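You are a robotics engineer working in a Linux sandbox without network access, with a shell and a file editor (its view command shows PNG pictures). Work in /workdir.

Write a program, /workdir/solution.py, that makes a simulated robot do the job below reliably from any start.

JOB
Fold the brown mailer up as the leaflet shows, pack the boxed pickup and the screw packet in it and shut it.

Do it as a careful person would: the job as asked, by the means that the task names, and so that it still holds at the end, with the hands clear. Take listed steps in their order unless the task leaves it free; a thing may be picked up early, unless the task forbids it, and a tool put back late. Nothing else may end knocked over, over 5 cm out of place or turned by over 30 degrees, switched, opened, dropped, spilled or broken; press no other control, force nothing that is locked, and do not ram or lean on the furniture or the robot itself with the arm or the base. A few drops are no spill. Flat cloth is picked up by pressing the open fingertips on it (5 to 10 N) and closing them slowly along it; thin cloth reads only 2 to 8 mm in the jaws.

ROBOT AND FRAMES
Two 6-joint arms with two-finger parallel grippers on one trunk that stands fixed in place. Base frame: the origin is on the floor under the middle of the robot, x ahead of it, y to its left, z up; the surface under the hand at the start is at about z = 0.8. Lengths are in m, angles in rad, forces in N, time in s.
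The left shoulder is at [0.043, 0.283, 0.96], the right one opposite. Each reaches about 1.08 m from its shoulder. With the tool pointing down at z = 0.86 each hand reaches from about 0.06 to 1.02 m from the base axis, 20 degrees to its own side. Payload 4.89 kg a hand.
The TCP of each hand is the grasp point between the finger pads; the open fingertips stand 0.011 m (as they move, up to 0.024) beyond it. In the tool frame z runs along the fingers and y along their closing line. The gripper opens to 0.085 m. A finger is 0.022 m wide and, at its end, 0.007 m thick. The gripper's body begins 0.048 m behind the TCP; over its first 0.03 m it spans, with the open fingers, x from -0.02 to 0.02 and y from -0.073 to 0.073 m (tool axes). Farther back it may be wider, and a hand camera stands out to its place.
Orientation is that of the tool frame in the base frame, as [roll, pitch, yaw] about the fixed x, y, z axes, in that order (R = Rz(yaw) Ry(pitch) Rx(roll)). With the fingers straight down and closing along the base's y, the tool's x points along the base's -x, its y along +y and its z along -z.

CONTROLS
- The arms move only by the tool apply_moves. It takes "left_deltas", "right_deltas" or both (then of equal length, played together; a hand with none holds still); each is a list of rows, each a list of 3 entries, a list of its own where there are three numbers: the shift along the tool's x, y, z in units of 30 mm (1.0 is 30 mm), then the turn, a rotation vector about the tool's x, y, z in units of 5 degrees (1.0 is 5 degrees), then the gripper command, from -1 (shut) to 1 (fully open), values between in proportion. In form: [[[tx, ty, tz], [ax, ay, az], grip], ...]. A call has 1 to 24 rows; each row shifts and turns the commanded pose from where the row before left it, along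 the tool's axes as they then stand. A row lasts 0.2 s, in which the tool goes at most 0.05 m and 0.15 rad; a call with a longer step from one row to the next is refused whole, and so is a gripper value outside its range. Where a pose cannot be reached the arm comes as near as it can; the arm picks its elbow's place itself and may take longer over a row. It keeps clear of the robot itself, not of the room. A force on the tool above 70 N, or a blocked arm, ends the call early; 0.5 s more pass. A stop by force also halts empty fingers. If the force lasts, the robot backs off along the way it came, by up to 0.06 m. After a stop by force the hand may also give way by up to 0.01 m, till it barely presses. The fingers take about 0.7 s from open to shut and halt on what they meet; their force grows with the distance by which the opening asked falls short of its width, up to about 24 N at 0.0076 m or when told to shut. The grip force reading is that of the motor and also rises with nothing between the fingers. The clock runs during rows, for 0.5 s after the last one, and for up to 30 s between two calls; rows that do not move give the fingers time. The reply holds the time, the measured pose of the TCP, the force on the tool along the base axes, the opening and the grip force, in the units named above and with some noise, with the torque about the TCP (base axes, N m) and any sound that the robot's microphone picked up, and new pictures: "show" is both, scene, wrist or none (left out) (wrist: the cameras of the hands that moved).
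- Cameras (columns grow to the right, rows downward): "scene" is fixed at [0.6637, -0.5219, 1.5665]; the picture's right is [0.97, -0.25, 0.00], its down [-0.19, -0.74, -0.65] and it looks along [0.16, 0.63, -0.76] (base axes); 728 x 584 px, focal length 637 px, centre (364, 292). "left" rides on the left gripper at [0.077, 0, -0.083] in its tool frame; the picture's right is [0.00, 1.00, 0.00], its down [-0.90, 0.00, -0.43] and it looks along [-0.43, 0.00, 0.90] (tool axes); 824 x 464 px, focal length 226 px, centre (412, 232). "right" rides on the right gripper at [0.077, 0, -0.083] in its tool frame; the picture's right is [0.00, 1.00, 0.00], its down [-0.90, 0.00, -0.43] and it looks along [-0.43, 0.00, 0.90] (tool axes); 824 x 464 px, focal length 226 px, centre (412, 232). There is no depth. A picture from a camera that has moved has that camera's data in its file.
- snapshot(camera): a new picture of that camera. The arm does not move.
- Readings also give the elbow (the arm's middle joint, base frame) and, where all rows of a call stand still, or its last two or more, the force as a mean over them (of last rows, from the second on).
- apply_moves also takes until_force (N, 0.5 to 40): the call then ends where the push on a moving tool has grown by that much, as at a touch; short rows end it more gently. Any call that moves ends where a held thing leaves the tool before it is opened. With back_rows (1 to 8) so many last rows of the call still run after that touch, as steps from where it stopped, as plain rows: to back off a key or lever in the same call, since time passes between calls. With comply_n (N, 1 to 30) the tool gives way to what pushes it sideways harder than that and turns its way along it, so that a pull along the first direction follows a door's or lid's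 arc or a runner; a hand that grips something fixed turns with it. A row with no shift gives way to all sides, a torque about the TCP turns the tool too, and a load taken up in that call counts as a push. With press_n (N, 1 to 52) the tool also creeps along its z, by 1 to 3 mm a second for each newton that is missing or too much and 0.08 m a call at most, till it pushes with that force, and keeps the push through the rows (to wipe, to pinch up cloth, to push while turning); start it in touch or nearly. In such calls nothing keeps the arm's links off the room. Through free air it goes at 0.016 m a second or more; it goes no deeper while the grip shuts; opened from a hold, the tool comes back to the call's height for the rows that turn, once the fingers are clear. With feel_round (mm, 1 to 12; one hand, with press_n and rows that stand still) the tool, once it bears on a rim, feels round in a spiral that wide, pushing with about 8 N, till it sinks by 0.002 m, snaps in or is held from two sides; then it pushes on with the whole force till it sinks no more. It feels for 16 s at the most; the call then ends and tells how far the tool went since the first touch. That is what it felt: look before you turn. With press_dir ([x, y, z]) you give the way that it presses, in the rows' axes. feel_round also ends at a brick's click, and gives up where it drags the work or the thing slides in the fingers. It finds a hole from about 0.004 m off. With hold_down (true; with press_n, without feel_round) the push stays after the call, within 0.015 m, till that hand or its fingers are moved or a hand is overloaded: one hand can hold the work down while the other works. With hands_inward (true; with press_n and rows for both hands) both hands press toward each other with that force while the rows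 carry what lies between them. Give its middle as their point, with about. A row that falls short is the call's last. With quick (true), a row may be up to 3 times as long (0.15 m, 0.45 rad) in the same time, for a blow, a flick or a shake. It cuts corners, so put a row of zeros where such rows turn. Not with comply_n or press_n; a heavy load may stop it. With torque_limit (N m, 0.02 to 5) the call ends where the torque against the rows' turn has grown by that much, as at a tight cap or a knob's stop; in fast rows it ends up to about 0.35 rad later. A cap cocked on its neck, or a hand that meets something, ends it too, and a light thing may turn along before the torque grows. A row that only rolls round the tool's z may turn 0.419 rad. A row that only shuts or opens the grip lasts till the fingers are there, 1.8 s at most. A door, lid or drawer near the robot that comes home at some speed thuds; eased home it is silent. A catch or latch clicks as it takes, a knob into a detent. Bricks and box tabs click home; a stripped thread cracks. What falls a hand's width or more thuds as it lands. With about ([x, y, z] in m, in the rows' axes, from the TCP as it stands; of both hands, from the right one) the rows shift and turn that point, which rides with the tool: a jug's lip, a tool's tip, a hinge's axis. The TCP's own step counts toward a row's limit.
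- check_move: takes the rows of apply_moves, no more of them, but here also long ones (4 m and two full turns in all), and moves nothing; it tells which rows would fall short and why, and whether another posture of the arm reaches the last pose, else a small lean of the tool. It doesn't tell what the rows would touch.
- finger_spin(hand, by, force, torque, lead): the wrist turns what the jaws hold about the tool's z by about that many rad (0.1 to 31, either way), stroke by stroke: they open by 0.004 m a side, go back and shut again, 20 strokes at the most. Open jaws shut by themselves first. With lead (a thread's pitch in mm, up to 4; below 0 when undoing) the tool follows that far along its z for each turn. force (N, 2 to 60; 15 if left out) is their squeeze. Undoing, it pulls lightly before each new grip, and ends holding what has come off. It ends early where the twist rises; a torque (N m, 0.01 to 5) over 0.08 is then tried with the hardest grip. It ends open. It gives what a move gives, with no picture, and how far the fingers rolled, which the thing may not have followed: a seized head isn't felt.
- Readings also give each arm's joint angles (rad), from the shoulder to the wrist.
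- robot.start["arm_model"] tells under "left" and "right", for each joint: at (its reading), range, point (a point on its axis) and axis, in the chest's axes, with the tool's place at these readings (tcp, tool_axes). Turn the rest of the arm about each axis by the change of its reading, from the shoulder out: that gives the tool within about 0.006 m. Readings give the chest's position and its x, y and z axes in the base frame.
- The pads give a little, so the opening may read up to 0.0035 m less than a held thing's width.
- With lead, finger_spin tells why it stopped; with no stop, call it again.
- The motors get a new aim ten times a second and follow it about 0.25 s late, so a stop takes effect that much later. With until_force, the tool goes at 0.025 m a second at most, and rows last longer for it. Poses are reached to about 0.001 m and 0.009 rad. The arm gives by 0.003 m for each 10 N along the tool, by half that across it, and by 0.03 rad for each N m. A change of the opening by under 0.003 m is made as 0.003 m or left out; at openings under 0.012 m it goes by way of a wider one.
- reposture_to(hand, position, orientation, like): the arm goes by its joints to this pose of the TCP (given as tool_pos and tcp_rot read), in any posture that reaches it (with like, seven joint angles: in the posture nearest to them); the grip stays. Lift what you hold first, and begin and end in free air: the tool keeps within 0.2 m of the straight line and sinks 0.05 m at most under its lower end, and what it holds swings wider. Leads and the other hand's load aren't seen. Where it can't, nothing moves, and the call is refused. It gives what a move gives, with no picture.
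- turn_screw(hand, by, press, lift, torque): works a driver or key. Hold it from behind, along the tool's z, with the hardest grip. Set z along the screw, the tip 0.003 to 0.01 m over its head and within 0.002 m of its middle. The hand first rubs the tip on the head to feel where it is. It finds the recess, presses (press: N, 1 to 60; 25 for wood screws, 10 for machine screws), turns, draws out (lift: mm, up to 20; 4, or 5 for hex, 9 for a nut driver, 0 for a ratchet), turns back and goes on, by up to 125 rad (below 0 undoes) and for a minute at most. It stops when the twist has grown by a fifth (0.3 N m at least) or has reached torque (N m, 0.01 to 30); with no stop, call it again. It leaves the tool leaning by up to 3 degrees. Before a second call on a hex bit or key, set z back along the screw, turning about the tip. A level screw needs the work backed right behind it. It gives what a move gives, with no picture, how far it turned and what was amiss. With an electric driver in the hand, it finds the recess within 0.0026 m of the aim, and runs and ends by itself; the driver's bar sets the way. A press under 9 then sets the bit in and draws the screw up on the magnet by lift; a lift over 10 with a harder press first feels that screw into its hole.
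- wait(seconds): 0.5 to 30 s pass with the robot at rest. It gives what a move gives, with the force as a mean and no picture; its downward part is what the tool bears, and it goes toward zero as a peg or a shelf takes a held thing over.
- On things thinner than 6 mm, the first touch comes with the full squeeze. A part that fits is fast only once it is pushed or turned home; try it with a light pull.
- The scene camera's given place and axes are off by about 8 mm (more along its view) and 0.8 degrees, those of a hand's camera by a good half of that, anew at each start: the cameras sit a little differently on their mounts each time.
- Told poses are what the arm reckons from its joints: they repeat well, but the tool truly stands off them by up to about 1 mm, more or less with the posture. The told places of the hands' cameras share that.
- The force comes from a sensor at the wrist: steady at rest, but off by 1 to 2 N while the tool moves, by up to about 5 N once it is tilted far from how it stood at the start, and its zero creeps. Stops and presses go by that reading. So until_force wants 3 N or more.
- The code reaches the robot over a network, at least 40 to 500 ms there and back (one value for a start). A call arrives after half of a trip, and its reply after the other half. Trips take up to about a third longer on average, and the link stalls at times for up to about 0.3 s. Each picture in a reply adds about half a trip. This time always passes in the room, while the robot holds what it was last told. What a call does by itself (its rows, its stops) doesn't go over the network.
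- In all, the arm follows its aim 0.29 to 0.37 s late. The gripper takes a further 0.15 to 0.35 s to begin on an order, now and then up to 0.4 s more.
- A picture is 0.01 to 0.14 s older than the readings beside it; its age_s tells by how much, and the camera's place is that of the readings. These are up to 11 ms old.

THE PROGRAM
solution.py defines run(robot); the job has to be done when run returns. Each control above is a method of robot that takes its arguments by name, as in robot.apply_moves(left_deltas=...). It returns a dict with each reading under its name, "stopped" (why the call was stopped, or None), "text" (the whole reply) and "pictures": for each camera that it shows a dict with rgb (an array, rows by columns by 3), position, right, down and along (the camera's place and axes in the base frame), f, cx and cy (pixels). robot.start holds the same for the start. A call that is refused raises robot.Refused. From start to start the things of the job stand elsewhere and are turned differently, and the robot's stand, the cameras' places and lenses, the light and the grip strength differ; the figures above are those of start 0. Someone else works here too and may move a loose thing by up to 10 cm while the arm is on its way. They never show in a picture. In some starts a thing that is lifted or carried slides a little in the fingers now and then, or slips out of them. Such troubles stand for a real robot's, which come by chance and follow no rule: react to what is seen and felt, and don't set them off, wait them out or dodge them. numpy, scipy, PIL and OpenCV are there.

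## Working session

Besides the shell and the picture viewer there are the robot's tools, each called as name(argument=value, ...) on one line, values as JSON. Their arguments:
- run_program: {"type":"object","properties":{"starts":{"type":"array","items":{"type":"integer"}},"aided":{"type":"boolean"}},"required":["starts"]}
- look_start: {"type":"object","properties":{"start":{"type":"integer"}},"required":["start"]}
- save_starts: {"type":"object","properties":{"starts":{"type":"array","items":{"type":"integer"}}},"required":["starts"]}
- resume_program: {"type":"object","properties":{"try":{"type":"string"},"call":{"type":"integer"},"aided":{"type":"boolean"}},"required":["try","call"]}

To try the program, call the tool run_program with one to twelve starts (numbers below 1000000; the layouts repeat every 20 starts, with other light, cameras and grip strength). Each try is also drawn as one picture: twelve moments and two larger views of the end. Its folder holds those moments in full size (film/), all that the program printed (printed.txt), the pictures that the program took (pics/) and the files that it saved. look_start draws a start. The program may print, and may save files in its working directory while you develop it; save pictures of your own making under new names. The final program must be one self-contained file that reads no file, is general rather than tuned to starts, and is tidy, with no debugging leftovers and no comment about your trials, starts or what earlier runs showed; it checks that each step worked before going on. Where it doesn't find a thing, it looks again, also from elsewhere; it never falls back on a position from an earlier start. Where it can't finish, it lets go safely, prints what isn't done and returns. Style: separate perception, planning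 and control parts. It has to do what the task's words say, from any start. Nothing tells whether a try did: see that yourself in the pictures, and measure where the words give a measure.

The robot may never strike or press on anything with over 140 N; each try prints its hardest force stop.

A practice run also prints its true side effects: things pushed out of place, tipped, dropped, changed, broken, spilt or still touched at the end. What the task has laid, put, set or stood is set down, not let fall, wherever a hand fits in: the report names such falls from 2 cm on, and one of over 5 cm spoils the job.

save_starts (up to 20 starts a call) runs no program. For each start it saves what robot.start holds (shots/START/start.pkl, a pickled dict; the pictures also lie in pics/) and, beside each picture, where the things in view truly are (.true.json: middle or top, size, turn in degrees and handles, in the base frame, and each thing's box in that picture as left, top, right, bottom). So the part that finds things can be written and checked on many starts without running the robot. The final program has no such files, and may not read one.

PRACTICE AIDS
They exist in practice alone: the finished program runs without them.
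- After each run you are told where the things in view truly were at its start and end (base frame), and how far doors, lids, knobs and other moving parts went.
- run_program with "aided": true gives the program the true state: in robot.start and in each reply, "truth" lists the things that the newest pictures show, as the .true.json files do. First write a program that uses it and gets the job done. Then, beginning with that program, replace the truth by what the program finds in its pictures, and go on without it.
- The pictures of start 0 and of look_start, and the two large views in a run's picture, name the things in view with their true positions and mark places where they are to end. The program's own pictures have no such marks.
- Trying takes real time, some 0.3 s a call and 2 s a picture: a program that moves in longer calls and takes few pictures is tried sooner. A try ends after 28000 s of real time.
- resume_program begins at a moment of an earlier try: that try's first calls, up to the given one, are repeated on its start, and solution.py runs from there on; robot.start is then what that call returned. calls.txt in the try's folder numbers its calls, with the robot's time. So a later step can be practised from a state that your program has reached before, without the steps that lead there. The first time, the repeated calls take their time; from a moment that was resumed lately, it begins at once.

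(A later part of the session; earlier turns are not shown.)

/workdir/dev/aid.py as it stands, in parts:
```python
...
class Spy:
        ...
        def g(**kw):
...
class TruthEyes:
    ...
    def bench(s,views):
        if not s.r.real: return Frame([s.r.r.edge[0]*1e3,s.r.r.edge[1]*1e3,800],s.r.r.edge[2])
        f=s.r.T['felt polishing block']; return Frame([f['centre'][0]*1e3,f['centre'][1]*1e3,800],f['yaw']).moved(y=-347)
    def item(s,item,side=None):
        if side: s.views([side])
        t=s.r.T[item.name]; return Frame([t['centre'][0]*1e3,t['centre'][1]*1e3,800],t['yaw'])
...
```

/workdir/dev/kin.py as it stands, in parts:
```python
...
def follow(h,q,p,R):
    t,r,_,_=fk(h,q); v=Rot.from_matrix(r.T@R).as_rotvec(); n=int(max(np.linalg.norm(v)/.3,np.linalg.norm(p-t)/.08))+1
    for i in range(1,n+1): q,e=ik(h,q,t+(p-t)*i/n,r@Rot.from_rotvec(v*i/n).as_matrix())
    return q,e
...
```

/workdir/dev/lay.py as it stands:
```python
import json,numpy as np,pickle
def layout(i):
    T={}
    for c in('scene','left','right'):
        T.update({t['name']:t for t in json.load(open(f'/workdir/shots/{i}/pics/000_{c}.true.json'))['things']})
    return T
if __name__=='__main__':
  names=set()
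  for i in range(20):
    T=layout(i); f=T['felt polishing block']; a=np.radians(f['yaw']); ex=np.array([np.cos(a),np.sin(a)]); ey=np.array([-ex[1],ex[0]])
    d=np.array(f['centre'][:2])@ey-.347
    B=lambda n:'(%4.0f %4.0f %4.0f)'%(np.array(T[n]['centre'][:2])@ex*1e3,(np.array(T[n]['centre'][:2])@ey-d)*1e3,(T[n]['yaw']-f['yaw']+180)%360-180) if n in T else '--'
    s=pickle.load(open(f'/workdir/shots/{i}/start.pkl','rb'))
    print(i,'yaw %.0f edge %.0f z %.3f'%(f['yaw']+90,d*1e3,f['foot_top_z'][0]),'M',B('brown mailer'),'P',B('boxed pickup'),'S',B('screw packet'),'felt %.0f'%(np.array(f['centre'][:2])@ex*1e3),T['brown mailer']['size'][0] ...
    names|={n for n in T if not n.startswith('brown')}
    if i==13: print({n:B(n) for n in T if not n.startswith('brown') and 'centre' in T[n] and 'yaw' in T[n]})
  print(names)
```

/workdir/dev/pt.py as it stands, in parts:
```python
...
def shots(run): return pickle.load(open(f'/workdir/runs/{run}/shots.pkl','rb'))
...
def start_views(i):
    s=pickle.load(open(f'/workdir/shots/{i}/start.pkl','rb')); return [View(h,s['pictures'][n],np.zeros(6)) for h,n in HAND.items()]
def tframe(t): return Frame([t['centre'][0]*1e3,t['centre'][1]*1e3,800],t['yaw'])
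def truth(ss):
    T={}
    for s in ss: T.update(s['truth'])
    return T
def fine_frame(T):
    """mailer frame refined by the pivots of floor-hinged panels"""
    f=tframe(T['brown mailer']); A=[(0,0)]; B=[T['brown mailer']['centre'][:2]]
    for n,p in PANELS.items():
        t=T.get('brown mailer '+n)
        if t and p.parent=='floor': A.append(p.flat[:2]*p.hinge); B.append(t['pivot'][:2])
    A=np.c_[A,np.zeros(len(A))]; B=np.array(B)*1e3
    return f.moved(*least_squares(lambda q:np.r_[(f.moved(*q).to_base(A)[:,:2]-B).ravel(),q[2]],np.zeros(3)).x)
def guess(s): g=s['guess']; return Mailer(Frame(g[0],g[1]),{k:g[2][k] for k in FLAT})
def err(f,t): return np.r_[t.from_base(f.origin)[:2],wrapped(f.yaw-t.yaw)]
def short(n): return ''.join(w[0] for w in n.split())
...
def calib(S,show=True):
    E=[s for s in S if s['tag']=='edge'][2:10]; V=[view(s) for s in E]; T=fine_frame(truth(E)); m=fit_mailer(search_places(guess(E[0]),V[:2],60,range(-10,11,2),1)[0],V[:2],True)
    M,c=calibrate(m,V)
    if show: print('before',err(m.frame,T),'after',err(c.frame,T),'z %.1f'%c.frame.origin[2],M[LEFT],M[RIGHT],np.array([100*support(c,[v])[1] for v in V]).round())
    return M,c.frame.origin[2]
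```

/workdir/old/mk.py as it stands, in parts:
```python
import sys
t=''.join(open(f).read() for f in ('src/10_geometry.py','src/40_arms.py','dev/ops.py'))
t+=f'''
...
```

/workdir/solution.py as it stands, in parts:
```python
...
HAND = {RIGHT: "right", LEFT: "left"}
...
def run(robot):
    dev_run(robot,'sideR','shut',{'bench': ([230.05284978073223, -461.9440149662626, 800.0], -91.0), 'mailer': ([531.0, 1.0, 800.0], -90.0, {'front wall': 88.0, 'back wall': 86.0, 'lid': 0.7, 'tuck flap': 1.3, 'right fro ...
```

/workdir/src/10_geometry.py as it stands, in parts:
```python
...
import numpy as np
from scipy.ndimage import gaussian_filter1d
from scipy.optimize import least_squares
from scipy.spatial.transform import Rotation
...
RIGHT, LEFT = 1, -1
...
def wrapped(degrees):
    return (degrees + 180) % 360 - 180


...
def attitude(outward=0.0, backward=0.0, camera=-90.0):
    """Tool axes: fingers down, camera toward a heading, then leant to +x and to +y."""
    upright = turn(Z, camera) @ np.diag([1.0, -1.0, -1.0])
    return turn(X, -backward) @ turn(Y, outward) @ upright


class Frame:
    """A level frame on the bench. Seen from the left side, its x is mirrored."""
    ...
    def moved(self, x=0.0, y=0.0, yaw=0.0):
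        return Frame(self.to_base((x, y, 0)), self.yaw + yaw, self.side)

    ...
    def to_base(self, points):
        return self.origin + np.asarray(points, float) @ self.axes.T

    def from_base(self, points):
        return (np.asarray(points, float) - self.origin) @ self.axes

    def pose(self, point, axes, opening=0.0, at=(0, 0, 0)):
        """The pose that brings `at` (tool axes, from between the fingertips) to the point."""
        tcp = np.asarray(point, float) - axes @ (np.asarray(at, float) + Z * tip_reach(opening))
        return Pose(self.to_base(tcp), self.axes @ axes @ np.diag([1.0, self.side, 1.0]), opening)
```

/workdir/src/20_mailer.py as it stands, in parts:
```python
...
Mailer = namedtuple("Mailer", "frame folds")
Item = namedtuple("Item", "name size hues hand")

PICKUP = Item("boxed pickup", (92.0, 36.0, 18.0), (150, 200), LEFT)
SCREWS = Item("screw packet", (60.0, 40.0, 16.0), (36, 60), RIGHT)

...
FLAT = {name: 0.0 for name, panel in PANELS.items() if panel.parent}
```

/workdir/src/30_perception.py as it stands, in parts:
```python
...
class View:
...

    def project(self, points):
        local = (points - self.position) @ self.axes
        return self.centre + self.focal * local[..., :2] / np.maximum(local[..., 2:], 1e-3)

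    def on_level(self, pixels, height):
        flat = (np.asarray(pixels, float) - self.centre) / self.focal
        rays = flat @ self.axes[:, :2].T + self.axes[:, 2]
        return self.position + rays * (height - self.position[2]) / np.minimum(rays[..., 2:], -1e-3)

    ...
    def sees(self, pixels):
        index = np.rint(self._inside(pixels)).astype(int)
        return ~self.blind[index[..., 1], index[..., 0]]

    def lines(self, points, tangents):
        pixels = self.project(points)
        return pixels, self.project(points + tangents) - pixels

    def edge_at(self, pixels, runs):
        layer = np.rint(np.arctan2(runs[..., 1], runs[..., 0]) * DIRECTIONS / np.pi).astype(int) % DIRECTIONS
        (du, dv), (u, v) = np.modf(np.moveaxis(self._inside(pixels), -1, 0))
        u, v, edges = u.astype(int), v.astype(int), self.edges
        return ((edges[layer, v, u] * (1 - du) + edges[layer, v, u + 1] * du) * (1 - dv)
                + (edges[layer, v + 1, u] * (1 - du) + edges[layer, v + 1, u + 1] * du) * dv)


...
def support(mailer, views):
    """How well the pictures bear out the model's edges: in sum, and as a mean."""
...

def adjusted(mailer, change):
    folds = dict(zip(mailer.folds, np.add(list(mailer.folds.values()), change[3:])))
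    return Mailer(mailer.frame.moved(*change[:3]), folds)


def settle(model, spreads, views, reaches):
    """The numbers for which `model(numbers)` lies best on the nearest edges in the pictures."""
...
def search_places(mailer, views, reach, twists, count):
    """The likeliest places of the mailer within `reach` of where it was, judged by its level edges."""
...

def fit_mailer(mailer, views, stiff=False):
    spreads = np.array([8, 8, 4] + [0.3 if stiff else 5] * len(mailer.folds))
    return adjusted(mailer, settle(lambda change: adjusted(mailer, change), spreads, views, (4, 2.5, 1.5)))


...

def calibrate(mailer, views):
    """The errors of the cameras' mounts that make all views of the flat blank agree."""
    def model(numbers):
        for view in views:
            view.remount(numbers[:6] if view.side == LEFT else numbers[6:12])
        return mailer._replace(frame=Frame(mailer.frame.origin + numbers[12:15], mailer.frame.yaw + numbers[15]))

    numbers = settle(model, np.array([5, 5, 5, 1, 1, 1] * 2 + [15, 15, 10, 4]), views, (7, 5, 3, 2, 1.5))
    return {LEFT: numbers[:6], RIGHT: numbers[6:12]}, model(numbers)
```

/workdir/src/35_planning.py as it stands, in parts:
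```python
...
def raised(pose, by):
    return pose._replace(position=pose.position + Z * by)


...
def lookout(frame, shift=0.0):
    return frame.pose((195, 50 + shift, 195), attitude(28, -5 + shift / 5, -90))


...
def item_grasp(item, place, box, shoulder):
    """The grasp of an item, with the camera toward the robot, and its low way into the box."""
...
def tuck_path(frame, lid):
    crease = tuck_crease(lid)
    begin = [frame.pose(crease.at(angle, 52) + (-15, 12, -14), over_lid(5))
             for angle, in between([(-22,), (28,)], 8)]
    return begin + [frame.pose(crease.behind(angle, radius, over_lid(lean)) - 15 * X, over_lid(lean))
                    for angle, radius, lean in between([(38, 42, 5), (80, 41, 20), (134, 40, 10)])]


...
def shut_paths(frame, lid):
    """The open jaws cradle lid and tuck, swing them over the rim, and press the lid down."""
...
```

View /workdir/view/p.jpg

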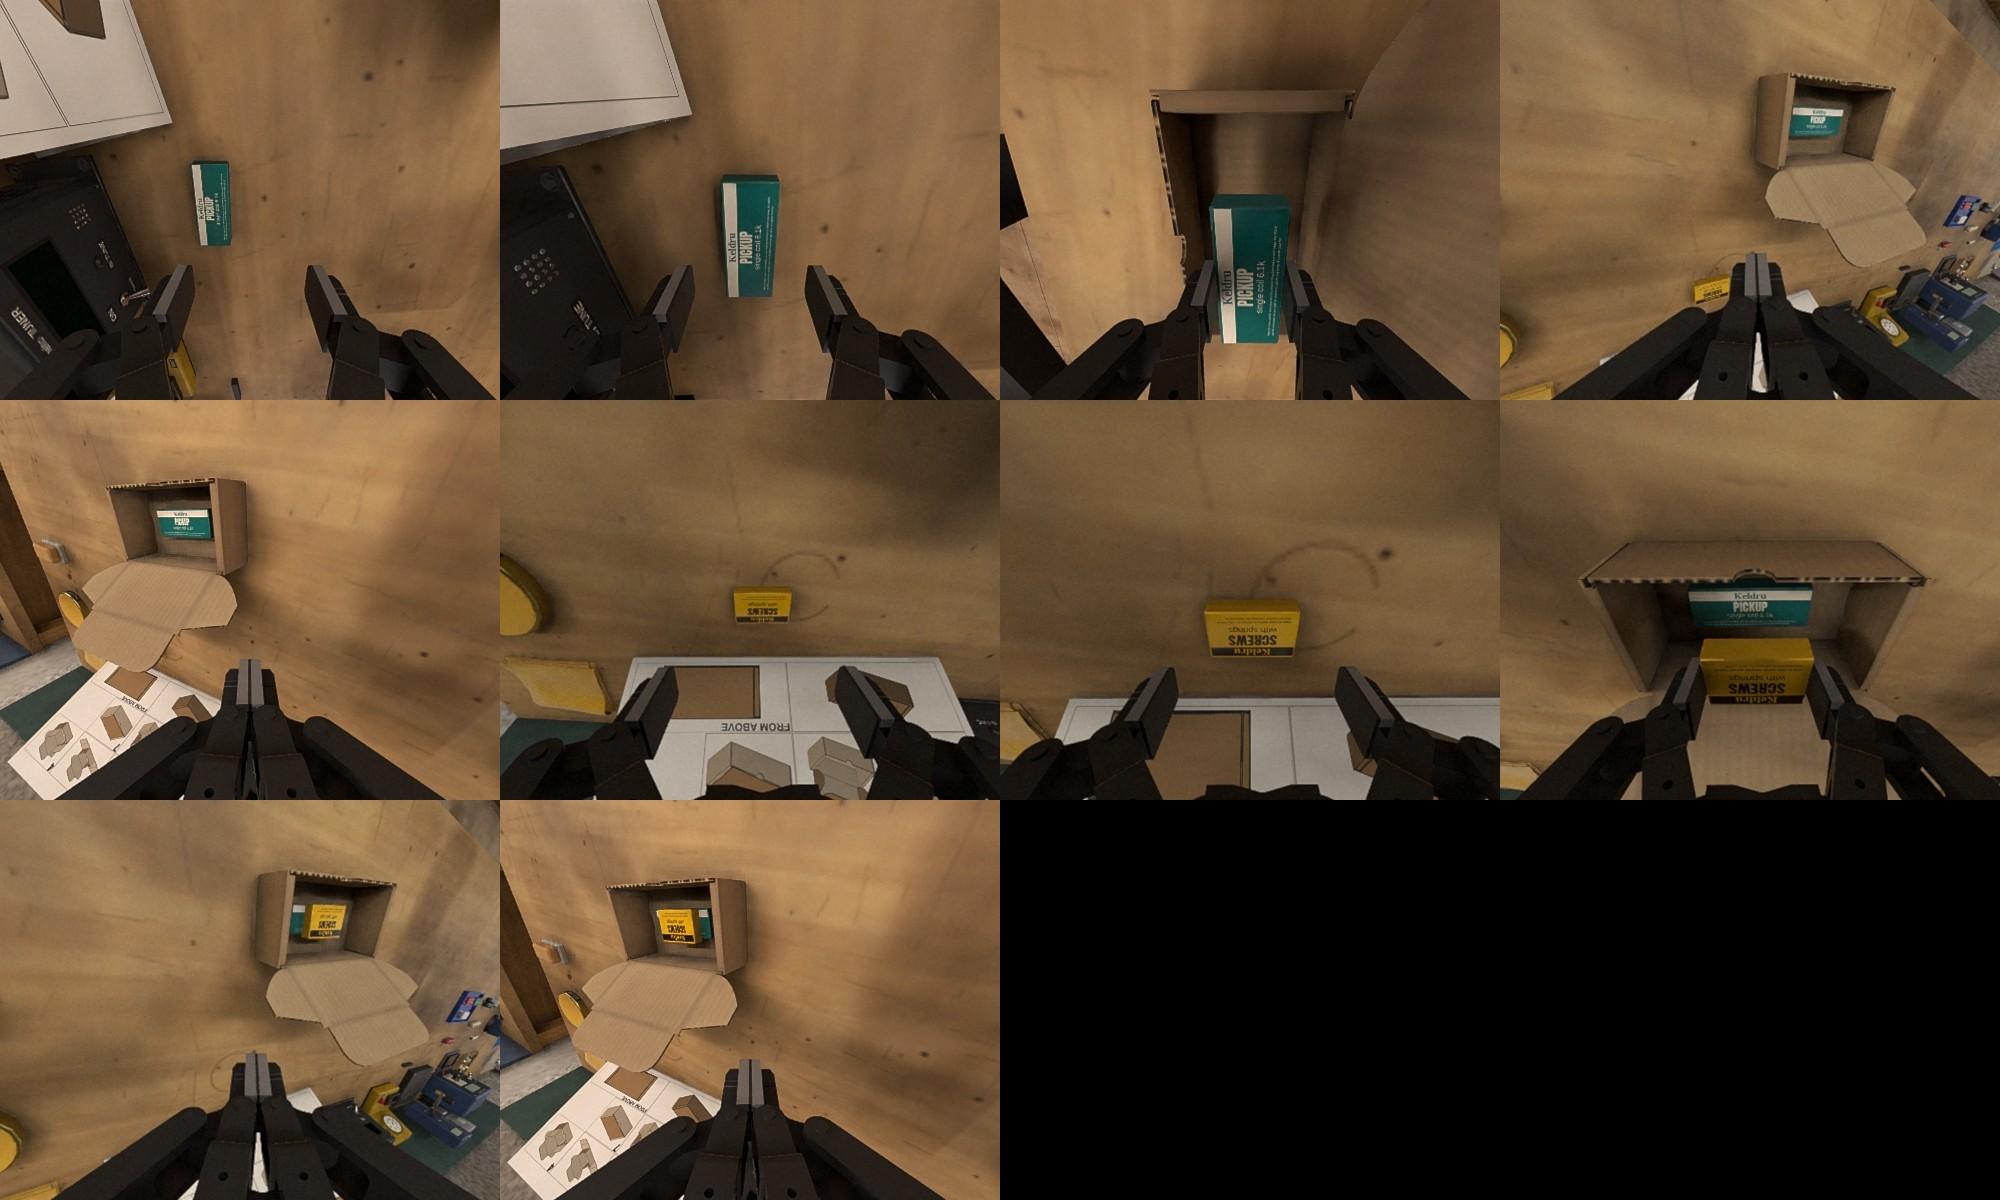

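```bash
cd /workdir && cat > /tmp/a.py <<'E'
exec(open('dev/pt.py').read())
np.set_printoptions(precision=2)
R={}
for i in range(20):
    T=layout(i)
    for v in start_views(i):
        L=np.log(v.rgb.astype('f4')+8); C=np.dstack([L[...,0]-L[...,1],L[...,2]-L[...,1]]); b=np.median(C[~v.blind],axis=0); R.setdefault('bench',[]).append(b)
        for n,t in T.items():
            if n.startswith('brown') or 'centre' not in t or 'size' not in t or 'yaw' not in t: continue
            f=Frame(np.array(t['centre'])*1e3,t['yaw']); sx,sy,sz=np.array(t['size'])*500
            P=f.to_base([(x*sx,y*sy,sz) for x in(-.75,-.6,.6,.75) for y in(-.25,0,.25)]); uv=v.project(P)
            if not v.sees(uv).all(): continue
            uv=np.rint(uv).astype(int); R.setdefault(n,[]).append(np.median(C[uv[:,1],uv[:,0]],axis=0)-b)
            R.setdefault('size'+n,t['size'])
for n,a in R.items():
    if n.startswith('size'): continue
    a=np.array(a); print(n,R.get('size'+n),len(a),a.min(0),np.median(a,axis=0),a.max(0))
for i in range(20):
    T=layout(i); print(i,*[(n[0],np.round(np.array(T[n]['centre'][:2])*1e3).astype(int).tolist(),round(T[n]['yaw'])) for n in('brown mailer','boxed pickup','screw packet') if n in T])
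E
python3 /tmp/a.py
```

```text
bench None 40 [ 0.2  -0.44] [ 0.25 -0.36] [ 0.31 -0.27]
screw packet [0.06, 0.04, 0.016] 32 [ 0.02 -1.72] [ 0.05 -0.81] [ 0.19 -0.26]
boxed pickup [0.092, 0.036, 0.018] 28 [-1.29  0.06] [-0.94  0.28] [-0.13  0.31]
felt polishing block [0.065, 0.045, 0.036] 14 [ 0.02 -0.15] [ 0.03 -0.12] [ 0.05 -0.09]
open wax tin [0.11, 0.107, 0.02] 5 [ 0.05 -0.64] [ 0.05 -0.53] [ 0.07 -0.51]
nine-volt battery [0.048, 0.026, 0.017] 1 [-0.94  0.23] [-0.94  0.23] [-0.94  0.23]
battery tray [0.15, 0.11, 0.016] 1 [-0.59  0.92] [-0.59  0.92] [-0.59  0.92]
0 ('b', [774, -11], 68) ('b', [816, 265], -167) ('s', [916, -150], -76)
1 ('b', [584, -11], 2) ('b', [756, 212], -14) ('s', [739, -241], -107)
2 ('b', [693, 55], 82) ('b', [753, 353], 160) ('s', [842, -78], -49)
3 ('b', [705, 116], 136) ('b', [890, 149], -111) ('s', [770, -169], -98)
4 ('b', [630, -122], 75) ('b', [732, 208], -95) ('s', [804, -221], -77)
5 ('b', [768, -108], 79) ('b', [915, 114], -78) ('s', [909, -337], -118)
6 ('b', [671, -95], -103) ('b', [765, 174], 21) ('s', [759, -332], -82)
7 ('b', [593, 77], 65) ('b', [795, 160], -70) ('s', [792, -219], -60)
8 ('b', [621, -180], -65) ('b', [813, 120], -96) ('s', [787, -290], -101)
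9 ('b', [816, 153], 137) ('b', [930, 350], -107) ('s', [912, -91], -66)
10 ('b', [696, 9], 137) ('b', [870, 163], -62) ('s', [917, -174], -69)
11 ('b', [721, -38], 153) ('b', [839, 120], -176) ('s', [773, -323], -74)
12 ('b', [712, 116], -62) ('b', [875, 375], -68) ('s', [955, -70], -82)
13 ('b', [629, -102], -83) ('b', [871, 53], -164) ('s', [763, -382], -101)
14 ('b', [728, -5], -67) ('b', [873, 305], -80) ('s', [941, -126], -82)
15 ('b', [610, 149], 104) ('b', [697, 432], -85) ('s', [788, 24], -70)
16 ('b', [639, -180], 58) ('b', [795, 111], -97) ('s', [807, -280], -63)
17 ('b', [758, -201], 13) ('b', [919, 31], -121) ('s', [815, -421], -91)
18 ('b', [695, 39], -43) ('b', [782, 360], 4) ('s', [902, -37], -63)
19 ('b', [713, -106], 33) ('b', [949, 162], -63) ('s', [838, -270], -100)
```

```bash
cd /workdir && cat > /tmp/a.py <<'E'
exec(open('dev/pt.py').read())
print(' '*14,*['%4s'%short(n) for n in FLAT])
for run in('040_start3','040_start14','045_start1'):
    S=shots(run)
    for tag in dict.fromkeys(s['tag'] for s in S if s['tag'].startswith('after')):
        T=truth([s for s in S if s['tag']==tag]); print('%-14s'%(run[9:]+tag[5:]),*['%4.0f'%T['brown mailer '+n]['now'] if 'brown mailer '+n in T else '   .' for n in FLAT])
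E
python3 /tmp/a.py
```

```text
                 fw   bw    l   tf  rfe  rbe  row  rwt  riw  rlw  lfe  lbe  low  lwt  liw  llw
3 hook            .    .    .    .    0    0    0    0   -0    0    0    0    0    0   -0    0
3 front           .    .    .    .   -7    0    0    0   -0    0   -7    0    0    0    0    0
3 carry1          .    .    .    .   -7    0    0    0   -0    0   -7    0    0    0   -0    0
3 back1           .    .    .    .   -7    0    0    0   -0    0   -7    0    1    0   -0    0
3 back2           .    .    1    1    .   -1    0    0   -0    0    .   -1    0   -0    0    0
3 carry2          .    .    1    1    .   -1    0    0   -0    0    .   -1    0   -0    0    0
3 earsR           .    .    1    1   83   84    0    0   -0    1    .   -1    .   -0    0    0
3 earsL           .    .    1    1   83   84    .    0   -0    1   84   82    .   -0    0   -0
3 liftR           .    .    1    1    .   84   42    1    1    1   84   82    .    1    1   -0
3 sideR           .    .    1    1    .   89   90   80   99    1   84   82    .    1    1   -0
3 sideL           .    .   -0    1    .   89   90   76    .    1   89   89   90   80   99   -0
3 bend            .    .  -30   -2    .   89   90   76  103    1    .   89   90   80   99   -0
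3 pack1           .    .  -30   -2    .   89   90   76  103    1   89   89   90   80   99   -0
3 pack2           .    .    .   -2    .   89   90   76  103    1   89   89   90   80   99   -0
3 flaps           .    .  -30   66    .   89   90   76  103   84    .   89   90   80   99   85
3 shut            .   91   90    .   89   89   90   76  103   89   89   89   90   80   99   89
14 hook           .    .    .    .    0    0    0   -0    0    0    0    0    0    0    0    0
14 front          .    .    .    .   -9    0    0   -0   -0    0   -9    0    0    0    0    0
14 carry1         .    .    .    .   -9    0    0   -0   -0    0   -9    0    0    0    0    0
14 back1          .    .    .    .   -9    0    1   -0   -0    0   -9    0    1    0    0    0
14 back2          .    .    1    1    .   -1    0    0   -0    0    .   -1    0   -0    0    0
14 carry2         .    .    1    1    .   -1    0    0   -0    0    .   -1    0   -0    0    0
14 earsR          .    .    1    1   82   84    .    0   -0    0    .   -1    0   -0    0    0
14 earsL          .    .    1    1   82   84    .    0   -0    0   83   83    .   -0    0    0
14 liftR          .    .    1    1    .   84   42    1    1    0   83   83    .    1    1    0
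14 sideR          .    .    1    1   89   89   90   77  102    0    .   83    .    1    1    0
14 sideL          .    .   -0    1    .   89   90   74    .    0   84   83   52   45   65    0
14 bend           .    .    .   -2   89   90   90   73  106    0    .   83   50   45   65    0
14 pack1          .    .    .   -2    .   90   90   73  106    0   84   83   50   45   65    0
14 pack2          .    .    .   -2   89   90   90   73  106    0    .   83   50   45   65    0
14 flaps          .   76  -12   70    .    .   90   73    .   30   83   82   48   44   64  -81
1 sideR           .    .    1    1   89   89   90   85   94    0   84   84    .    1    1    0
1 liftL           .    .    1    1    .   89   90   85   94    0    .   84   43    1    1    0
1 sideL           .    .    1    2    .   89   90   85   94    0    .   89   90   81   98    0
1 bend            .    .    .   -2   89   89   90   85   94    0    .   89   90   81   98    0
1 pack1           .    .    .   -1    .   89   90   85   94    0   89   89   90   81   98    0
1 pack2           .    .    .   -1    .   89   90   85   94    0   89   89   90   81   98    0
1 flaps           .    .    .   66   89   89   90   85   94   85    .   89   90   81   98   84
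1 shut            .    .   90    .   89   89   90   85   94   89    .   89   90   81   98   89
```

```bash
cd /workdir && python3 - <<'E'
import re
p='src/30_perception.py'; t=open(p).read()
t=t.replace('''def adjusted(mailer, change):
    folds = dict(zip(mailer.folds, np.add(list(mailer.folds.values()), change[3:])))
    return Mailer(mailer.frame.moved(*change[:3]), folds)


''','')
a=t.index('def fit_mailer'); b=t.index('def calibrate')
t=t[:a]+'''def fit_mailer(mailer, views, loose=()):
    def model(change):
        folds = {name: mailer.folds[name] + by for name, by in zip(loose, change[3:])}
        return refolded(mailer, folds)._replace(frame=mailer.frame.moved(*change[:3]))

    return model(settle(model, np.array([8, 8, 4] + [6] * len(loose)), views, (4, 2.5, 1.5)))


def scan_folds(mailer, views, loose):
    """Swing each loose panel to and fro to where the pictures show it."""
    for name in loose:
        swings = np.arange(-30, 30.1, 1.5)
        trials = [refolded(mailer, {name: mailer.folds[name] + by}) for by in swings]
        mailer = trials[np.argmax([support(trial, views)[0] for trial in trials] - (swings / 25) ** 2)]
    return mailer


def find_mailer(guesses, views, loose, reach, twists):
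    """Of several guesses at its folds, the mailer that the pictures bear out best."""
    placed = [fit_mailer(place, views) for guess in guesses for place in search_places(guess, views, reach, twists, 2)]
    fits = [fit_mailer(scan_folds(mailer, views, loose), views, loose) for mailer in placed]
    return max(fits, key=lambda fit: support(fit, views)[0])


'''+t[b:]
t=t.rstrip('\n')+'''


def find_bench(views, height, slack):
    """The bench's front edge: the one line before the robot that all views see at its height."""
    yaws, distances = np.arange(-120, -60, 0.4), np.arange(150, 560, 1.5)
    grid = distances[:, None, None] * Y + np.arange(-260, 261, 10)[:, None] * X
    score = 0
    for view in views:
        clarity = []
        for yaw in yaws:
            frame = Frame(height * Z, yaw)
            pixels, runs = view.lines(frame.to_base(grid), frame.axes[:, 0])
            clarity.append((view.edge_at(pixels, runs).sum(axis=1) + 2) / (view.sees(pixels).sum(axis=1) + 8))
        score = score - 1 / maximum_filter(clarity, (1 + 2 * (slack // 3), 1 + 2 * slack))
    row, column = np.unravel_index(np.argmax(score), score.shape)
    return Frame(height * Z, yaws[row]).moved(y=distances[column]), -len(views) / score


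def coloured_outline(item, frame, view):
    """The outline of what should show of an item's colour: all but the stripe along its top."""
    half = np.array(item.size) / 2
    eye = frame.from_base(view.position)
    corners = [(x, y, 2) for x in (-1, 1) for y in (-1, 0.5)]
    corners += [(x, y, z) for x in (-1, 1) for y in (-1, 1) for z in (0, 2)
                if x * eye[0] > half[0] + 15 or y * eye[1] > half[1] + 15]
    return cv2.convexHull(np.float32(view.project(frame.to_base(corners * half))))


def overlap(a, b):
    shared = cv2.intersectConvexConvex(a, b)[0]
    return shared / (cv2.contourArea(a) + cv2.contourArea(b) - shared)


def spot_item(item, view, height):
    """For each patch of the item's colour: how well its shape fits, and the place that fits best."""
    count, labels = cv2.connectedComponents(cv2.morphologyEx(view.patches(item), cv2.MORPH_CLOSE, np.ones((3, 3))))
    for label in range(1, count):
        pixels = np.argwhere(labels == label)[:, ::-1]
        hull = cv2.convexHull(np.float32([pixels + step for step in ((0, .5), (0, -.5), (.5, 0), (-.5, 0))]).reshape(-1, 2))
        middle = view.on_level(pixels.mean(axis=0), height + item.size[2])

        def misfit(place):
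            return -overlap(hull, coloured_outline(item, Frame([*place[:2], height], place[2]), view))

        starts = sorted((np.array([*middle[:2], yaw]) for yaw in range(0, 360, 15)), key=misfit)
        if len(pixels) > max(40, 0.5 * cv2.contourArea(hull)) and misfit(starts[0]) < -0.45:
            best = min((minimize(misfit, start, method="Nelder-Mead",
                                 options={"initial_simplex": start + np.eye(4, 3) * 5, "xatol": 0.2, "fatol": 0.002})
                        for start in (starts[0], starts[0] + 180 * Z)), key=lambda fit: fit.fun)
            yield -best.fun, Frame([*best.x[:2], height], wrapped(best.x[2]))

'''
t=t.replace('''    def project(self, points):''','''    def patches(self, item):
        """Where the picture has the item's colour, taken against that of the bench."""
        shades = np.log(self.rgb.astype(np.float32) + 8)
        tint = shades[..., ::2] - shades[..., 1:2]
        return cv2.inRange(tint - np.median(tint[~self.blind], axis=0), *zip(item.redness, item.blueness))

    def project(self, points):''')
open(p,'w').write(t)
p='src/10_geometry.py'; t=open(p).read()
t=t.replace('import gaussian_filter1d','import gaussian_filter1d, maximum_filter').replace('import least_squares','import least_squares, minimize'); open(p,'w').write(t)
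p='src/20_mailer.py'; t=open(p).read()
t=t.replace('name size hues hand','name size redness blueness hand').replace('(150, 200), LEFT','(-4.0, -0.5), (-0.1, 0.6), LEFT').replace('(36, 60), RIGHT','(-0.25, 0.35), (-4.0, -0.38), RIGHT')
t=t.rstrip('\n')+'''


def refolded(mailer, folds):
    return mailer._replace(folds={**mailer.folds, **folds})

'''
open(p,'w').write(t)
E
cat > /tmp/a.py <<'E'
exec(open('dev/pt.py').read())
for i in range(20):
    T=layout(i); V=start_views(i); t0=time.time()
    b,sc=find_bench(V,800,4); r,c=np.unravel_index(sc.argmax(),sc.shape); s2=sc.copy(); s2[:,max(c-14,0):c+15]=0
    f=T.get('felt polishing block'); e=err(b,tframe(f).moved(y=-347))[1:] if f else None
    o=[]
    for it in(PICKUP,SCREWS):
        for v in V:
            for s,fr in spot_item(it,v,800):
                d=err(fr,tframe(T[it.name])); d[2]=(d[2]+90)%180-90
                o.append('%s%.0f%s'%(it.name[0],s*100,d.round().astype(int) if np.hypot(*d[:2])<30 else '!'))
    print(i,'d %.0f yaw %.0f'%(b.origin@b.axes[:,1],b.yaw+90),'%.2f %.2f'%(sc.max(),s2.max()),e,*o)
print(time.time()-t0)
E
python3 /tmp/a.py
```

```text
0 d 360 yaw 7 0.47 0.35 [ 6.8 -1.2] b94[ -3 -12   3] b84! b83[-12  -1  -2] s93[0 1 0] s58! s53[17 -2 38]
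1 d 497 yaw -2 0.33 0.29 [258.4  -0.6] b80[ 4 15 -4] b80[ 1 -6  5] s96[-1 -1 -1] s59! s95[2 2 2] s55! s62! s70! s58!
2 d 422 yaw -10 0.33 0.33 None b81! b96[-8 -4  1] s69! s94[ 3 -4 -1] s62! s57! s89[13  3  2]
3 d 298 yaw -15 0.35 0.34 [0.1 0.2] b52[29  0 32] b61! s91[-5 -5 -3] s56! s78! s72! s95[ 2 -1 -1]
4 d 327 yaw -0 0.35 0.33 [55.8 -7.4] b93[ 0 -5 -1] b83! b84! b90[ 4  3 -2] s96[-2 -7  0] s64! s95[10 -1  0]
5 d 390 yaw -2 0.62 0.55 None b87[-10   9  -8] b57! s58! s94[-9  3 -1] s46! s56! s95[11  5  0]
6 d 554 yaw -19 0.33 0.32 None b78[-5 -4  9] b91[ 3 -4 -3] b64! s94[0 2 2] s64! s57! s94[-5  5  0]
7 d 465 yaw -22 0.35 0.34 None b81[ -4  -2 -10] b80[ 2 -5  6] s65! s94[-4  3  2] s46! s95[ 0 -1  1]
8 d 230 yaw -6 0.36 0.35 [-54.9   0.4] b85[  4 -12  -2] b75! s92[  2 -11  -1] s93[-2 -2 -1] s71!
9 d 423 yaw 3 0.36 0.35 None b66! b73[18 -1 -5] b71! b67! b81[5 8 1] s46! s54! s95[15 -2 -1]
10 d 363 yaw 4 0.65 0.60 None b92[-6 18 -1] b78[ 3 -5  9] s47! s93[ 2 12  2] s58! s76!
11 d 317 yaw -10 0.35 0.34 [ 6.6 -1. ] b93[ -3 -10   4] b82[-7 -2 -5] b69! s93[ 1 -4  0] s56! s95[ 8 -2 -2]
12 d 405 yaw 9 0.56 0.43 None b82[-11  10 -10] b52! b93[ 1 16 -1] s77! s91[-5  9 -1] s58! s77! s59!
13 d 315 yaw -14 0.63 0.48 [4.3 0. ] b57[ -8 -16  22] b64[ -5  10 -18] s92[ 3  6 -1] s68! s77[ 11   9 -65]
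14 d 396 yaw 8 0.61 0.52 [12.5 -0.4] b87[ 4  8 -6] b82! b65! b80! s93[ 3  5 -2] s55!
15 d 525 yaw 14 0.36 0.31 None b92[-22   5  -2] b63! b84[-3  0 -2] b59! s92[-6  4  0] s62! s76! s61! s93[-18   2  -2]
16 d 296 yaw -2 0.48 0.35 [2.4 0. ] b85[20 -7 -5] b78[6 2 1] b73! s58! s93[ 4 -8  0] s94[ 4 -2  0]
17 d 399 yaw -9 0.59 0.35 [13.4 -0.2] b78[-5  2  1] b69! s93[ 0 -5 -5] s82! s62! s76! s73! s94[-13   2   4]
18 d 346 yaw 13 0.58 0.52 [5.3 0.2] b77[ 8  8 12] b65! b70! b72! b49! b95[5 5 1] s92[0 9 1] s59! s55! s71[13 -8 22]
19 d 377 yaw -14 0.35 0.33 [ 3.8 -1.6] b79[  3  -4 -11] b71[ 8 -4  0] s93[ 0  1 -3] s56! s96[9 0 2]
2.3565549850463867
```

```bash
cd /workdir && cat > /tmp/a.py <<'E'
exec(open('dev/pt.py').read())
run=sys.argv[1]; i=int(run.split('start')[1])
S=shots('040_start%d'%i); M,z=calib(S,False)
if run[:3]=='040':
  for mounts,slack in((ZERO,4),(M,1)):
    V=[view(s,mounts) for s in S if s['tag']=='survey'][:2]
    b,sc=find_bench(V,800,slack); r,c=np.unravel_index(sc.argmax(),sc.shape); s2=sc.copy(); s2[:,max(c-14,0):c+15]=0
    print('bench %.2f %.2f'%(sc.max(),s2.max()),err(b,tframe(layout(i)['felt polishing block']).moved(y=-347))[1:])
S=shots(run); prev=dict(FLAT); worked=set()
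for tag in dict.fromkeys(s['tag'] for s in S if s['tag'].startswith('after')):
    ss=[s for s in S if s['tag']==tag]; T=truth(ss); V=[view(s,M) for s in ss]; g=guess(ss[0]); g.frame.origin[2]=z
    if prev==FLAT and run[:3]!='040': prev=dict(g.folds)
    loose=[n for n in FLAT if (abs(g.folds[n]-prev[n])>3 and 'side' not in tag) or (n in('front wall','back wall') and g.folds[n]>10)]
    tr={n:T['brown mailer '+n]['now'] for n in FLAT if 'brown mailer '+n in T}
    old=refolded(g,{n:prev[n] for n in FLAT}); g=refolded(g,{n:g.folds[n]+np.random.uniform(-8,8) for n in loose}); g=g._replace(frame=g.frame.moved(*np.random.uniform(-1,1,3)*(15,15,4)))
    t0=time.time(); m=find_mailer([g],V,loose,40,range(-8,9,2)); dt=time.time()-t0; o=find_mailer([old],V,loose,40,range(-8,9,2))
    print(tag[6:],err(m.frame,fine_frame(T)) if 'brown mailer' in T else '','%.0f/%.2f'%support(m,V),'old %.0f/%.2f'%support(o,V),*['%s %.0f/%s'%(short(n),m.folds[n],'%.0f'%tr[n] if n in tr else '?') for n in loose],'%.0fs'%dt)
    prev={**guess(ss[0]).folds,**tr}
E
(python3 /tmp/a.py 040_start3 > /tmp/o1 2>&1 &) ; python3 /tmp/a.py 040_start14; sleep 5; echo; cat /tmp/o1
```

```text
Traceback (most recent call last):
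  File "/tmp/a.py", line 3, in <module>
    S=shots('040_start%d'%i); M,z=calib(S,False)
                                  ~~~~~^^^^^^^^^
  File "<string>", line 38, in calib
  File "/workdir/src/30_perception.py", line 234, in fit_mailer
    return model(settle(model, np.array([8, 8, 4] + [6] * len(loose)), views, (4, 2.5, 1.5)))
                                                          ~~~^^^^^^^
TypeError: object of type 'bool' has no len()Traceback (most recent call last):
  File "/tmp/a.py", line 3, in <module>
    S=shots('040_start%d'%i); M,z=calib(S,False)
                                  ~~~~~^^^^^^^^^
  File "<string>", line 38, in calib
  File "/workdir/src/30_perception.py", line 234, in fit_mailer
    return model(settle(model, np.array([8, 8, 4] + [6] * len(loose)), views, (4, 2.5, 1.5)))
                                                          ~~~^^^^^^^
TypeError: object of type 'bool' has no len()
```

```bash
cd /workdir && sed -i 's/V\[:2\],True)/V[:2])/' dev/pt.py && cp /tmp/a.py dev/t_stage.py && (python3 /tmp/a.py 040_start3 > /tmp/o1 2>&1 &) ; python3 /tmp/a.py 040_start14; sleep 5; echo; cat /tmp/o1
```

```text
bench 0.60 0.48 [ 7.9 -1.2]
bench 0.60 0.45 [ 6.5 -0.8]
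hook [ 0.2  0.5 -0.1] 98/0.65 old 71/0.59 fw 45/? 2s
front [0.3 0.5 0. ] 96/0.64 old 96/0.64 fw 54/? 2s
carry1 [0.4 0.3 0.1] 103/0.66 old 103/0.66 fw 77/? 2s
back1 [ 0.3  0.2 -0.1] 128/0.69 old 74/0.58 fw 77/? bw 42/? 2s
back2 [0.3 0.2 0.1] 117/0.65 old 117/0.65 fw 76/? bw 77/? 2s
carry2 [-0.3 -0.1 -0. ] 122/0.66 old 122/0.66 fw 77/? bw 74/? 2s
earsR [ 0.3 -0.1 -0.2] 129/0.67 old 108/0.63 fw 69/? bw 65/? rfe 85/82 rbe 81/84 3s
earsL [-0.2  0.8  0.5] 133/0.68 old 113/0.63 fw 68/? bw 66/? lfe 85/83 lbe 80/83 3s
liftR [-0.3  0.1  0.1] 126/0.66 old 124/0.66 fw 77/? bw 66/? row 43/42 3s
sideR [ 0.3  0.1 -0.1] 111/0.65 old 92/0.58 fw 74/? bw 81/? 2s
sideL [0.3 0.1 0.3] 68/0.59 old 66/0.57 fw 88/? bw 79/? 2s
bend [0.4 1.1 0.1] 87/0.64 old 85/0.64 fw 87/? bw 78/? l -25/? 2s
pack1 [ 0.2  6.2 -0.1] 81/0.62 old 85/0.64 fw 82/? bw 83/? 2s
pack2 [0.3 5.8 0.2] 83/0.63 old 83/0.63 fw 81/? bw 83/? 2s
flaps [  4.2  15.8 -17. ] -5/0.36 old -5/0.36 fw 95/? bw 113/76 tf 42/70 rlw 104/30 llw 105/-81 3s

bench 0.63 0.53 [-1.4 -0.2]
bench 0.60 0.53 [4.6 0.2]
hook [-0.   0.6  0.1] 91/0.63 old 67/0.58 fw 44/? 2s
front [-0.6  0.2  0.2] 95/0.64 old 90/0.63 fw 94/? 2s
carry1 [-0.3  0.4  0.3] 102/0.66 old 102/0.66 fw 76/? 2s
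back1 [0.2 0.7 0.1] 121/0.67 old 70/0.57 fw 76/? bw 41/? 2s
back2 [-0.1  0.2  0.1] 110/0.63 old 110/0.63 fw 76/? bw 77/? 2s
carry2 [ 0.2  0.3 -0.1] 105/0.62 old 105/0.62 fw 77/? bw 74/? 2s
earsR [-0.6  0.1  0. ] 113/0.63 old 94/0.59 fw 68/? bw 66/? rfe 86/83 rbe 81/84 3s
earsL [-0.9 -0.1 -0.2] 116/0.64 old 96/0.60 fw 68/? bw 67/? lfe 86/84 lbe 79/82 3s
liftR [-0.   0.8 -0.4] 112/0.62 old 110/0.62 fw 78/? bw 67/? row 42/42 2s
sideR [ 0.3 -0.3 -0.1] 92/0.61 old 76/0.55 fw 75/? bw 88/? 2s
sideL [ 0.1 -4.2 -0.2] 62/0.57 old 45/0.51 fw 97/? bw 87/? 2s
bend [-0.7 -3.3 -0.1] 73/0.60 old 55/0.55 fw 94/? bw 87/? l -28/-30 2s
pack1 [ 0.2 -0.3  0.2] 81/0.62 old 82/0.62 fw 89/? bw 89/? 2s
pack2 [ 0.3 -0.   0.1] 79/0.62 old 79/0.62 fw 89/? bw 89/? 2s
flaps [0.3 1.  0.2] 95/0.61 old 53/0.52 fw 88/? bw 90/? tf 66/66 rlw 83/84 llw 84/85 3s
shut [-0.4 -1.9  1.2] 70/0.64 old 32/0.48 fw 91/? bw 91/91 l 91/90 tf 77/? rlw 90/89 llw 125/89 3s
```

```bash
cd /workdir && cat dev/kin.py | head -70; grep -n "def \|^class " dev/replica.py
```

```text
import numpy as np,pickle
from scipy.spatial.transform import Rotation as Rot
_st,_told,AM,_out=pickle.load(open('/workdir/runs/017_start13/checks.pkl','rb'))
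IDX=[0,1,3,4,5,6]
M={h:{k:np.array(v,float) for k,v in AM[h].items()} for h in('left','right')}
def rod(a,t):
    K=np.array([[0,-a[2],a[1]],[a[2],0,-a[0]],[-a[1],a[0],0]]); return np.eye(3)+np.sin(t)*K+(1-np.cos(t))*K@K
def fk(h,q):
    m=M[h]; R=np.eye(3); t=np.array([0,0,.96]); P=[];A=[]
    for i,k in enumerate(IDX):
        a=m['axis'][k]/np.linalg.norm(m['axis'][k]); p=m['point'][k]; P.append(R@p+t); A.append(R@a); r=rod(a,q[i]-m['at'][k]); t=t+R@(p-r@p); R=R@r
    return R@m['tcp']+t,R@m['tool_axes'].T,np.array(P),np.array(A)
def ik(h,q,p,R):
    q=q.copy()
    for _ in range(12):
        t,r,P,A=fk(h,q); e=np.r_[p-t,Rot.from_matrix(R@r.T).as_rotvec()]
        if abs(e).max()<2e-4: break
        J=np.r_[np.cross(A,t-P).T,A.T]; q+=np.clip(np.linalg.solve(J.T@J+1e-5*np.eye(6),J.T@e),-.3,.3)
    return q,abs(e).max()
def caps(h,q):
    t,R,P,A=fk(h,q); n=(P[1]-P[0]); n/=np.linalg.norm(n); z=np.array([0,0,1.]); up=P[2]+.131*n; w=(P[5]-P[4])/.1; x,y,tz=R.T
    return {'base':(P[0]-.1*z,P[0]+.02*z,.06),'sh':(P[1]-.1*n,P[1]+.02*n,.06),'upper':(P[1],P[1]+(up-P[1])*.94,.05),'elbow':(P[2]+.02*n,P[2]+.14*n,.055),'fore':(P[2],P[3],.038),
      'w1':(P[3]-.02*n,P[3]+.12*n,.04),'w2':(P[4]-.01*w,P[4]+.11*w,.04),'w3':(P[5]-.02*tz,t-.11*tz,.04),'knuckle':(t-.068*tz-.055*y,t-.068*tz+.055*y,.018),'fingers':(t-.06*tz,t,.018),'cam':(t+.083*x-.096*tz,t-.05*x-.11*tz,.022)}
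def sd(a,b):
    u=a[1]-a[0];v=b[1]-b[0];w=a[0]-b[0];A=u@u;B=u@v;C=v@v;D=u@w;E=v@w;n=A*C-B*B
    s=np.clip((B*E-C*D)/n,0,1) if n>1e-12 else 0; t=np.clip((B*s+E)/C,0,1); s=np.clip((B*t-D)/A,0,1)
    return np.linalg.norm(w+s*u-t*v)-a[2]-b[2]
FAR=['w1','w2','w3','knuckle','fingers','cam']
def body(h,q):
    c=caps(h,q); D={(a,b):sd(c[a],c[b]) for a in FAR for b in('base','sh','upper')}; D.update({(a,'fore'):sd(c[a],c['fore']) for a in FAR[3:]})
    for a in FAR:
        D[a,'plate']=min(np.linalg.norm(np.maximum([p[0]-.16,p[2]-.797],0)) for p in c[a][:2])-c[a][2]
        D[a,'pole']=sd(c[a],(np.array([-.05,0,.8]),np.array([-.05,0,1.6]),.02))
    k=min(D,key=D.get); return D[k],k
def other(ql,qr):
    a=caps('left',ql);b=caps('right',qr); D={(i,j):sd(a[i],b[j]) for i in FAR+['fore','elbow'] for j in FAR+['fore','elbow']}; k=min(D,key=D.get); return D[k],k
def limits(h,q):
    r=M[h]['range'][IDX]; m=np.minimum(q-r[:,0],r[:,1]-q); return m.min(),int(m.argmin())
Q0={h:np.array(_st[h+'_joint angles'])[IDX] for h in M}
def follow(h,q,p,R):
    t,r,_,_=fk(h,q); v=Rot.from_matrix(r.T@R).as_rotvec(); n=int(max(np.linalg.norm(v)/.3,np.linalg.norm(p-t)/.08))+1
    for i in range(1,n+1): q,e=ik(h,q,t+(p-t)*i/n,r@Rot.from_rotvec(v*i/n).as_matrix())
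    return q,e
if __name__=='__main__':
    H={1:'right',-1:'left'}; rows={1:[],2:[]}
    for P,t in _out:
        Q={H[s]:follow(H[s],Q0[H[s]],p[0]/1e3,p[1])[0] for s,p in P.items()}
        d=body(*list(Q.items())[0]) if len(P)==1 else other(Q['left'],Q['right']); rows[len(P)].append((round(d[0]*1e3),'short' in t,d[1]))
    for k,r in rows.items():
        r.sort(); print('ok lowest',[(a,c) for a,b,c in r if not b][:9]); print('bad highest',[(a,c) for a,b,c in r if b][-16:])
5:def rect(x0,x1,y0,y1): return [(x0,y0),(x1,y0),(x1,y1),(x0,y1)]
20:def prism(poly,h,axis='z'):
23:def disc(c,r,hx): return [(s*hx,c[0]+r*np.cos(t),c[1]+r*np.sin(t)) for t in np.arange(8)*np.pi/4 for s in(-1,1)]
24:def cyl(r,z0,z1): return [(r*np.cos(t),r*np.sin(t),z) for t in np.arange(12)*np.pi/6 for z in(z0,z1)]
25:def box(c,h,R=np.eye(3)): return [tuple(np.array(c)+R@(np.array(h)*[a,b,d])) for a in(-1,1) for b in(-1,1) for d in(-1,1)]
26:def build(mu=0.4,mup=0.6):
28:    def G(name,v,extra=''):
30:    def panel(n):
58:class Robot:
60:    def __init__(s,mailer=(.4,0,-90),edge=(.33,0,-90),items=((.8,.2,10),(.8,-.25,-80)),stiff=1.,**k):
71:    def save(s,f,extra=None): pickle.dump((s.d.qpos.copy(),s.d.qvel.copy(),s.d.ctrl.copy(),s.d.time,s.S,extra),open(f,'wb'))
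72:    def load(s,f):
74:    def crease(s):
79:    def force(s,h):
81:    def run(s,A,B,T,until=None):
104:    def contacts(s):
106:    def reply(s,stopped=None):
116:    def snapshot(s,camera): return s.reply()
117:    def wait(s,seconds): q=np.degrees(s.d.qpos[s.qa]); s.S['rest']=np.where(q>110,np.minimum(.6*q-3,84.5),np.maximum(s.S['rest'],-14)); s.run(s.S['cmd'],s.S['cmd'],min(seconds,1)); return s.reply()
118:    def apply_moves(s,left_deltas=None,right_deltas=None,until_force=None,show=None):
135:    def latch(s,h): s.S['lock'].update({h+' outer wall':89.6,h+' wall top':81,h+' inner wall':98.5,h+' front ear':89.4,h+' back ear':89.4,'front wall':89.2,'back wall':89.1})
136:    def draw(s,qpos=None,az=0,el=25,size=(480,400),scale=1150,label=''):
151:    def film(s,f,n=12,cols=4,t0=0,t1=1e9,**k):
```

```bash
cd /workdir && cat > /tmp/b.py <<'E'
exec(open('dev/pt.py').read()); import kin
def margin(side,poses):
    """how many mm farther (radially) each pose could be"""
    h=HAND[side]; q=kin.Q0[h]; out=[]
    for p in poses:
        q,e=kin.follow(h,q,p.position/1e3-.1*X,p.axes); q2=q
        for d in range(-100,151,10):
            q2,e=kin.ik(h,q2,p.position/1e3+X*d/1e3,p.axes)
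            if e>.002: break
        out.append(d-10)
    return out
f=Frame([525,0,800],-90); c,s,p=shut_paths(f,-30)
print(c[0].position,margin(RIGHT,[lookout(f),raised(c[0],1045-c[0].position[2]),raised(c[0],40),c[0],c[-1]]))
t=tuck_path(f,-30); print(margin(RIGHT,[raised(t[0],55),t[0]]))
sh={RIGHT:np.array([43,-283,0]),LEFT:np.array([43,283,0])}
for i in range(20):
    T=layout(i); o=[]
    for it in(PICKUP,SCREWS):
        pl=tframe(T[it.name]); g,w=item_grasp(it,pl,f,sh[it.hand]); home=(sh[it.hand]-pl.origin)*(1,1,0)
        o.append(margin(it.hand,[g._replace(position=g.position+130*Z+40*home/np.linalg.norm(home)),raised(g,40),g]))
    print(i,o,end='; ')
B=Frame((0,0,800),-90)
print(margin(RIGHT,[B.pose((190,y,z),attitude(*l)) for y,z,l in((430,290,(10,10)),(560,290,(10,25)),(600,280,(10,-20)),(700,250,(0,-25)))]))
E
python3 /tmp/b.py
```

```text
[629.5  -7.7 967.8] [140, 30, 40, 50, 120]
[140, 140]
0 [[140, 140, 140], [110, 90, 90]]; 1 [[140, 140, 140], [140, 140, 140]]; 2 [[140, 140, 140], [140, 120, 130]]; 3 [[60, 40, 50], [140, 140, 140]]; 4 [[140, 140, 140], [140, 140, 140]]; 5 [[40, 20, 20], [130, 110, 120]]; 6 [[140, 140, 140], [140, 140, 140]]; 7 [[140, 140, 140], [140, 140, 140]]; 8 [[130, 110, 110], [140, 140, 140]]; 9 [[60, 40, 50], [90, 70, 70]]; 10 [[110, 90, 100], [110, 90, 90]]; 11 [[140, 140, 140], [140, 140, 140]]; 12 [[120, 100, 110], [40, 20, 20]]; 13 [[100, 70, 80], [140, 140, 140]]; 14 [[110, 90, 100], [80, 50, 60]]; 15 [[140, 140, 140], [140, 140, 140]]; 16 [[140, 120, 130], [140, 140, 140]]; 17 [[-20, -30, -30], [140, 140, 140]]; 18 [[140, 140, 140], [80, 60, 60]]; 19 [[30, 10, 20], [140, 140, 140]]; [140, 140, 140, 140]
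```

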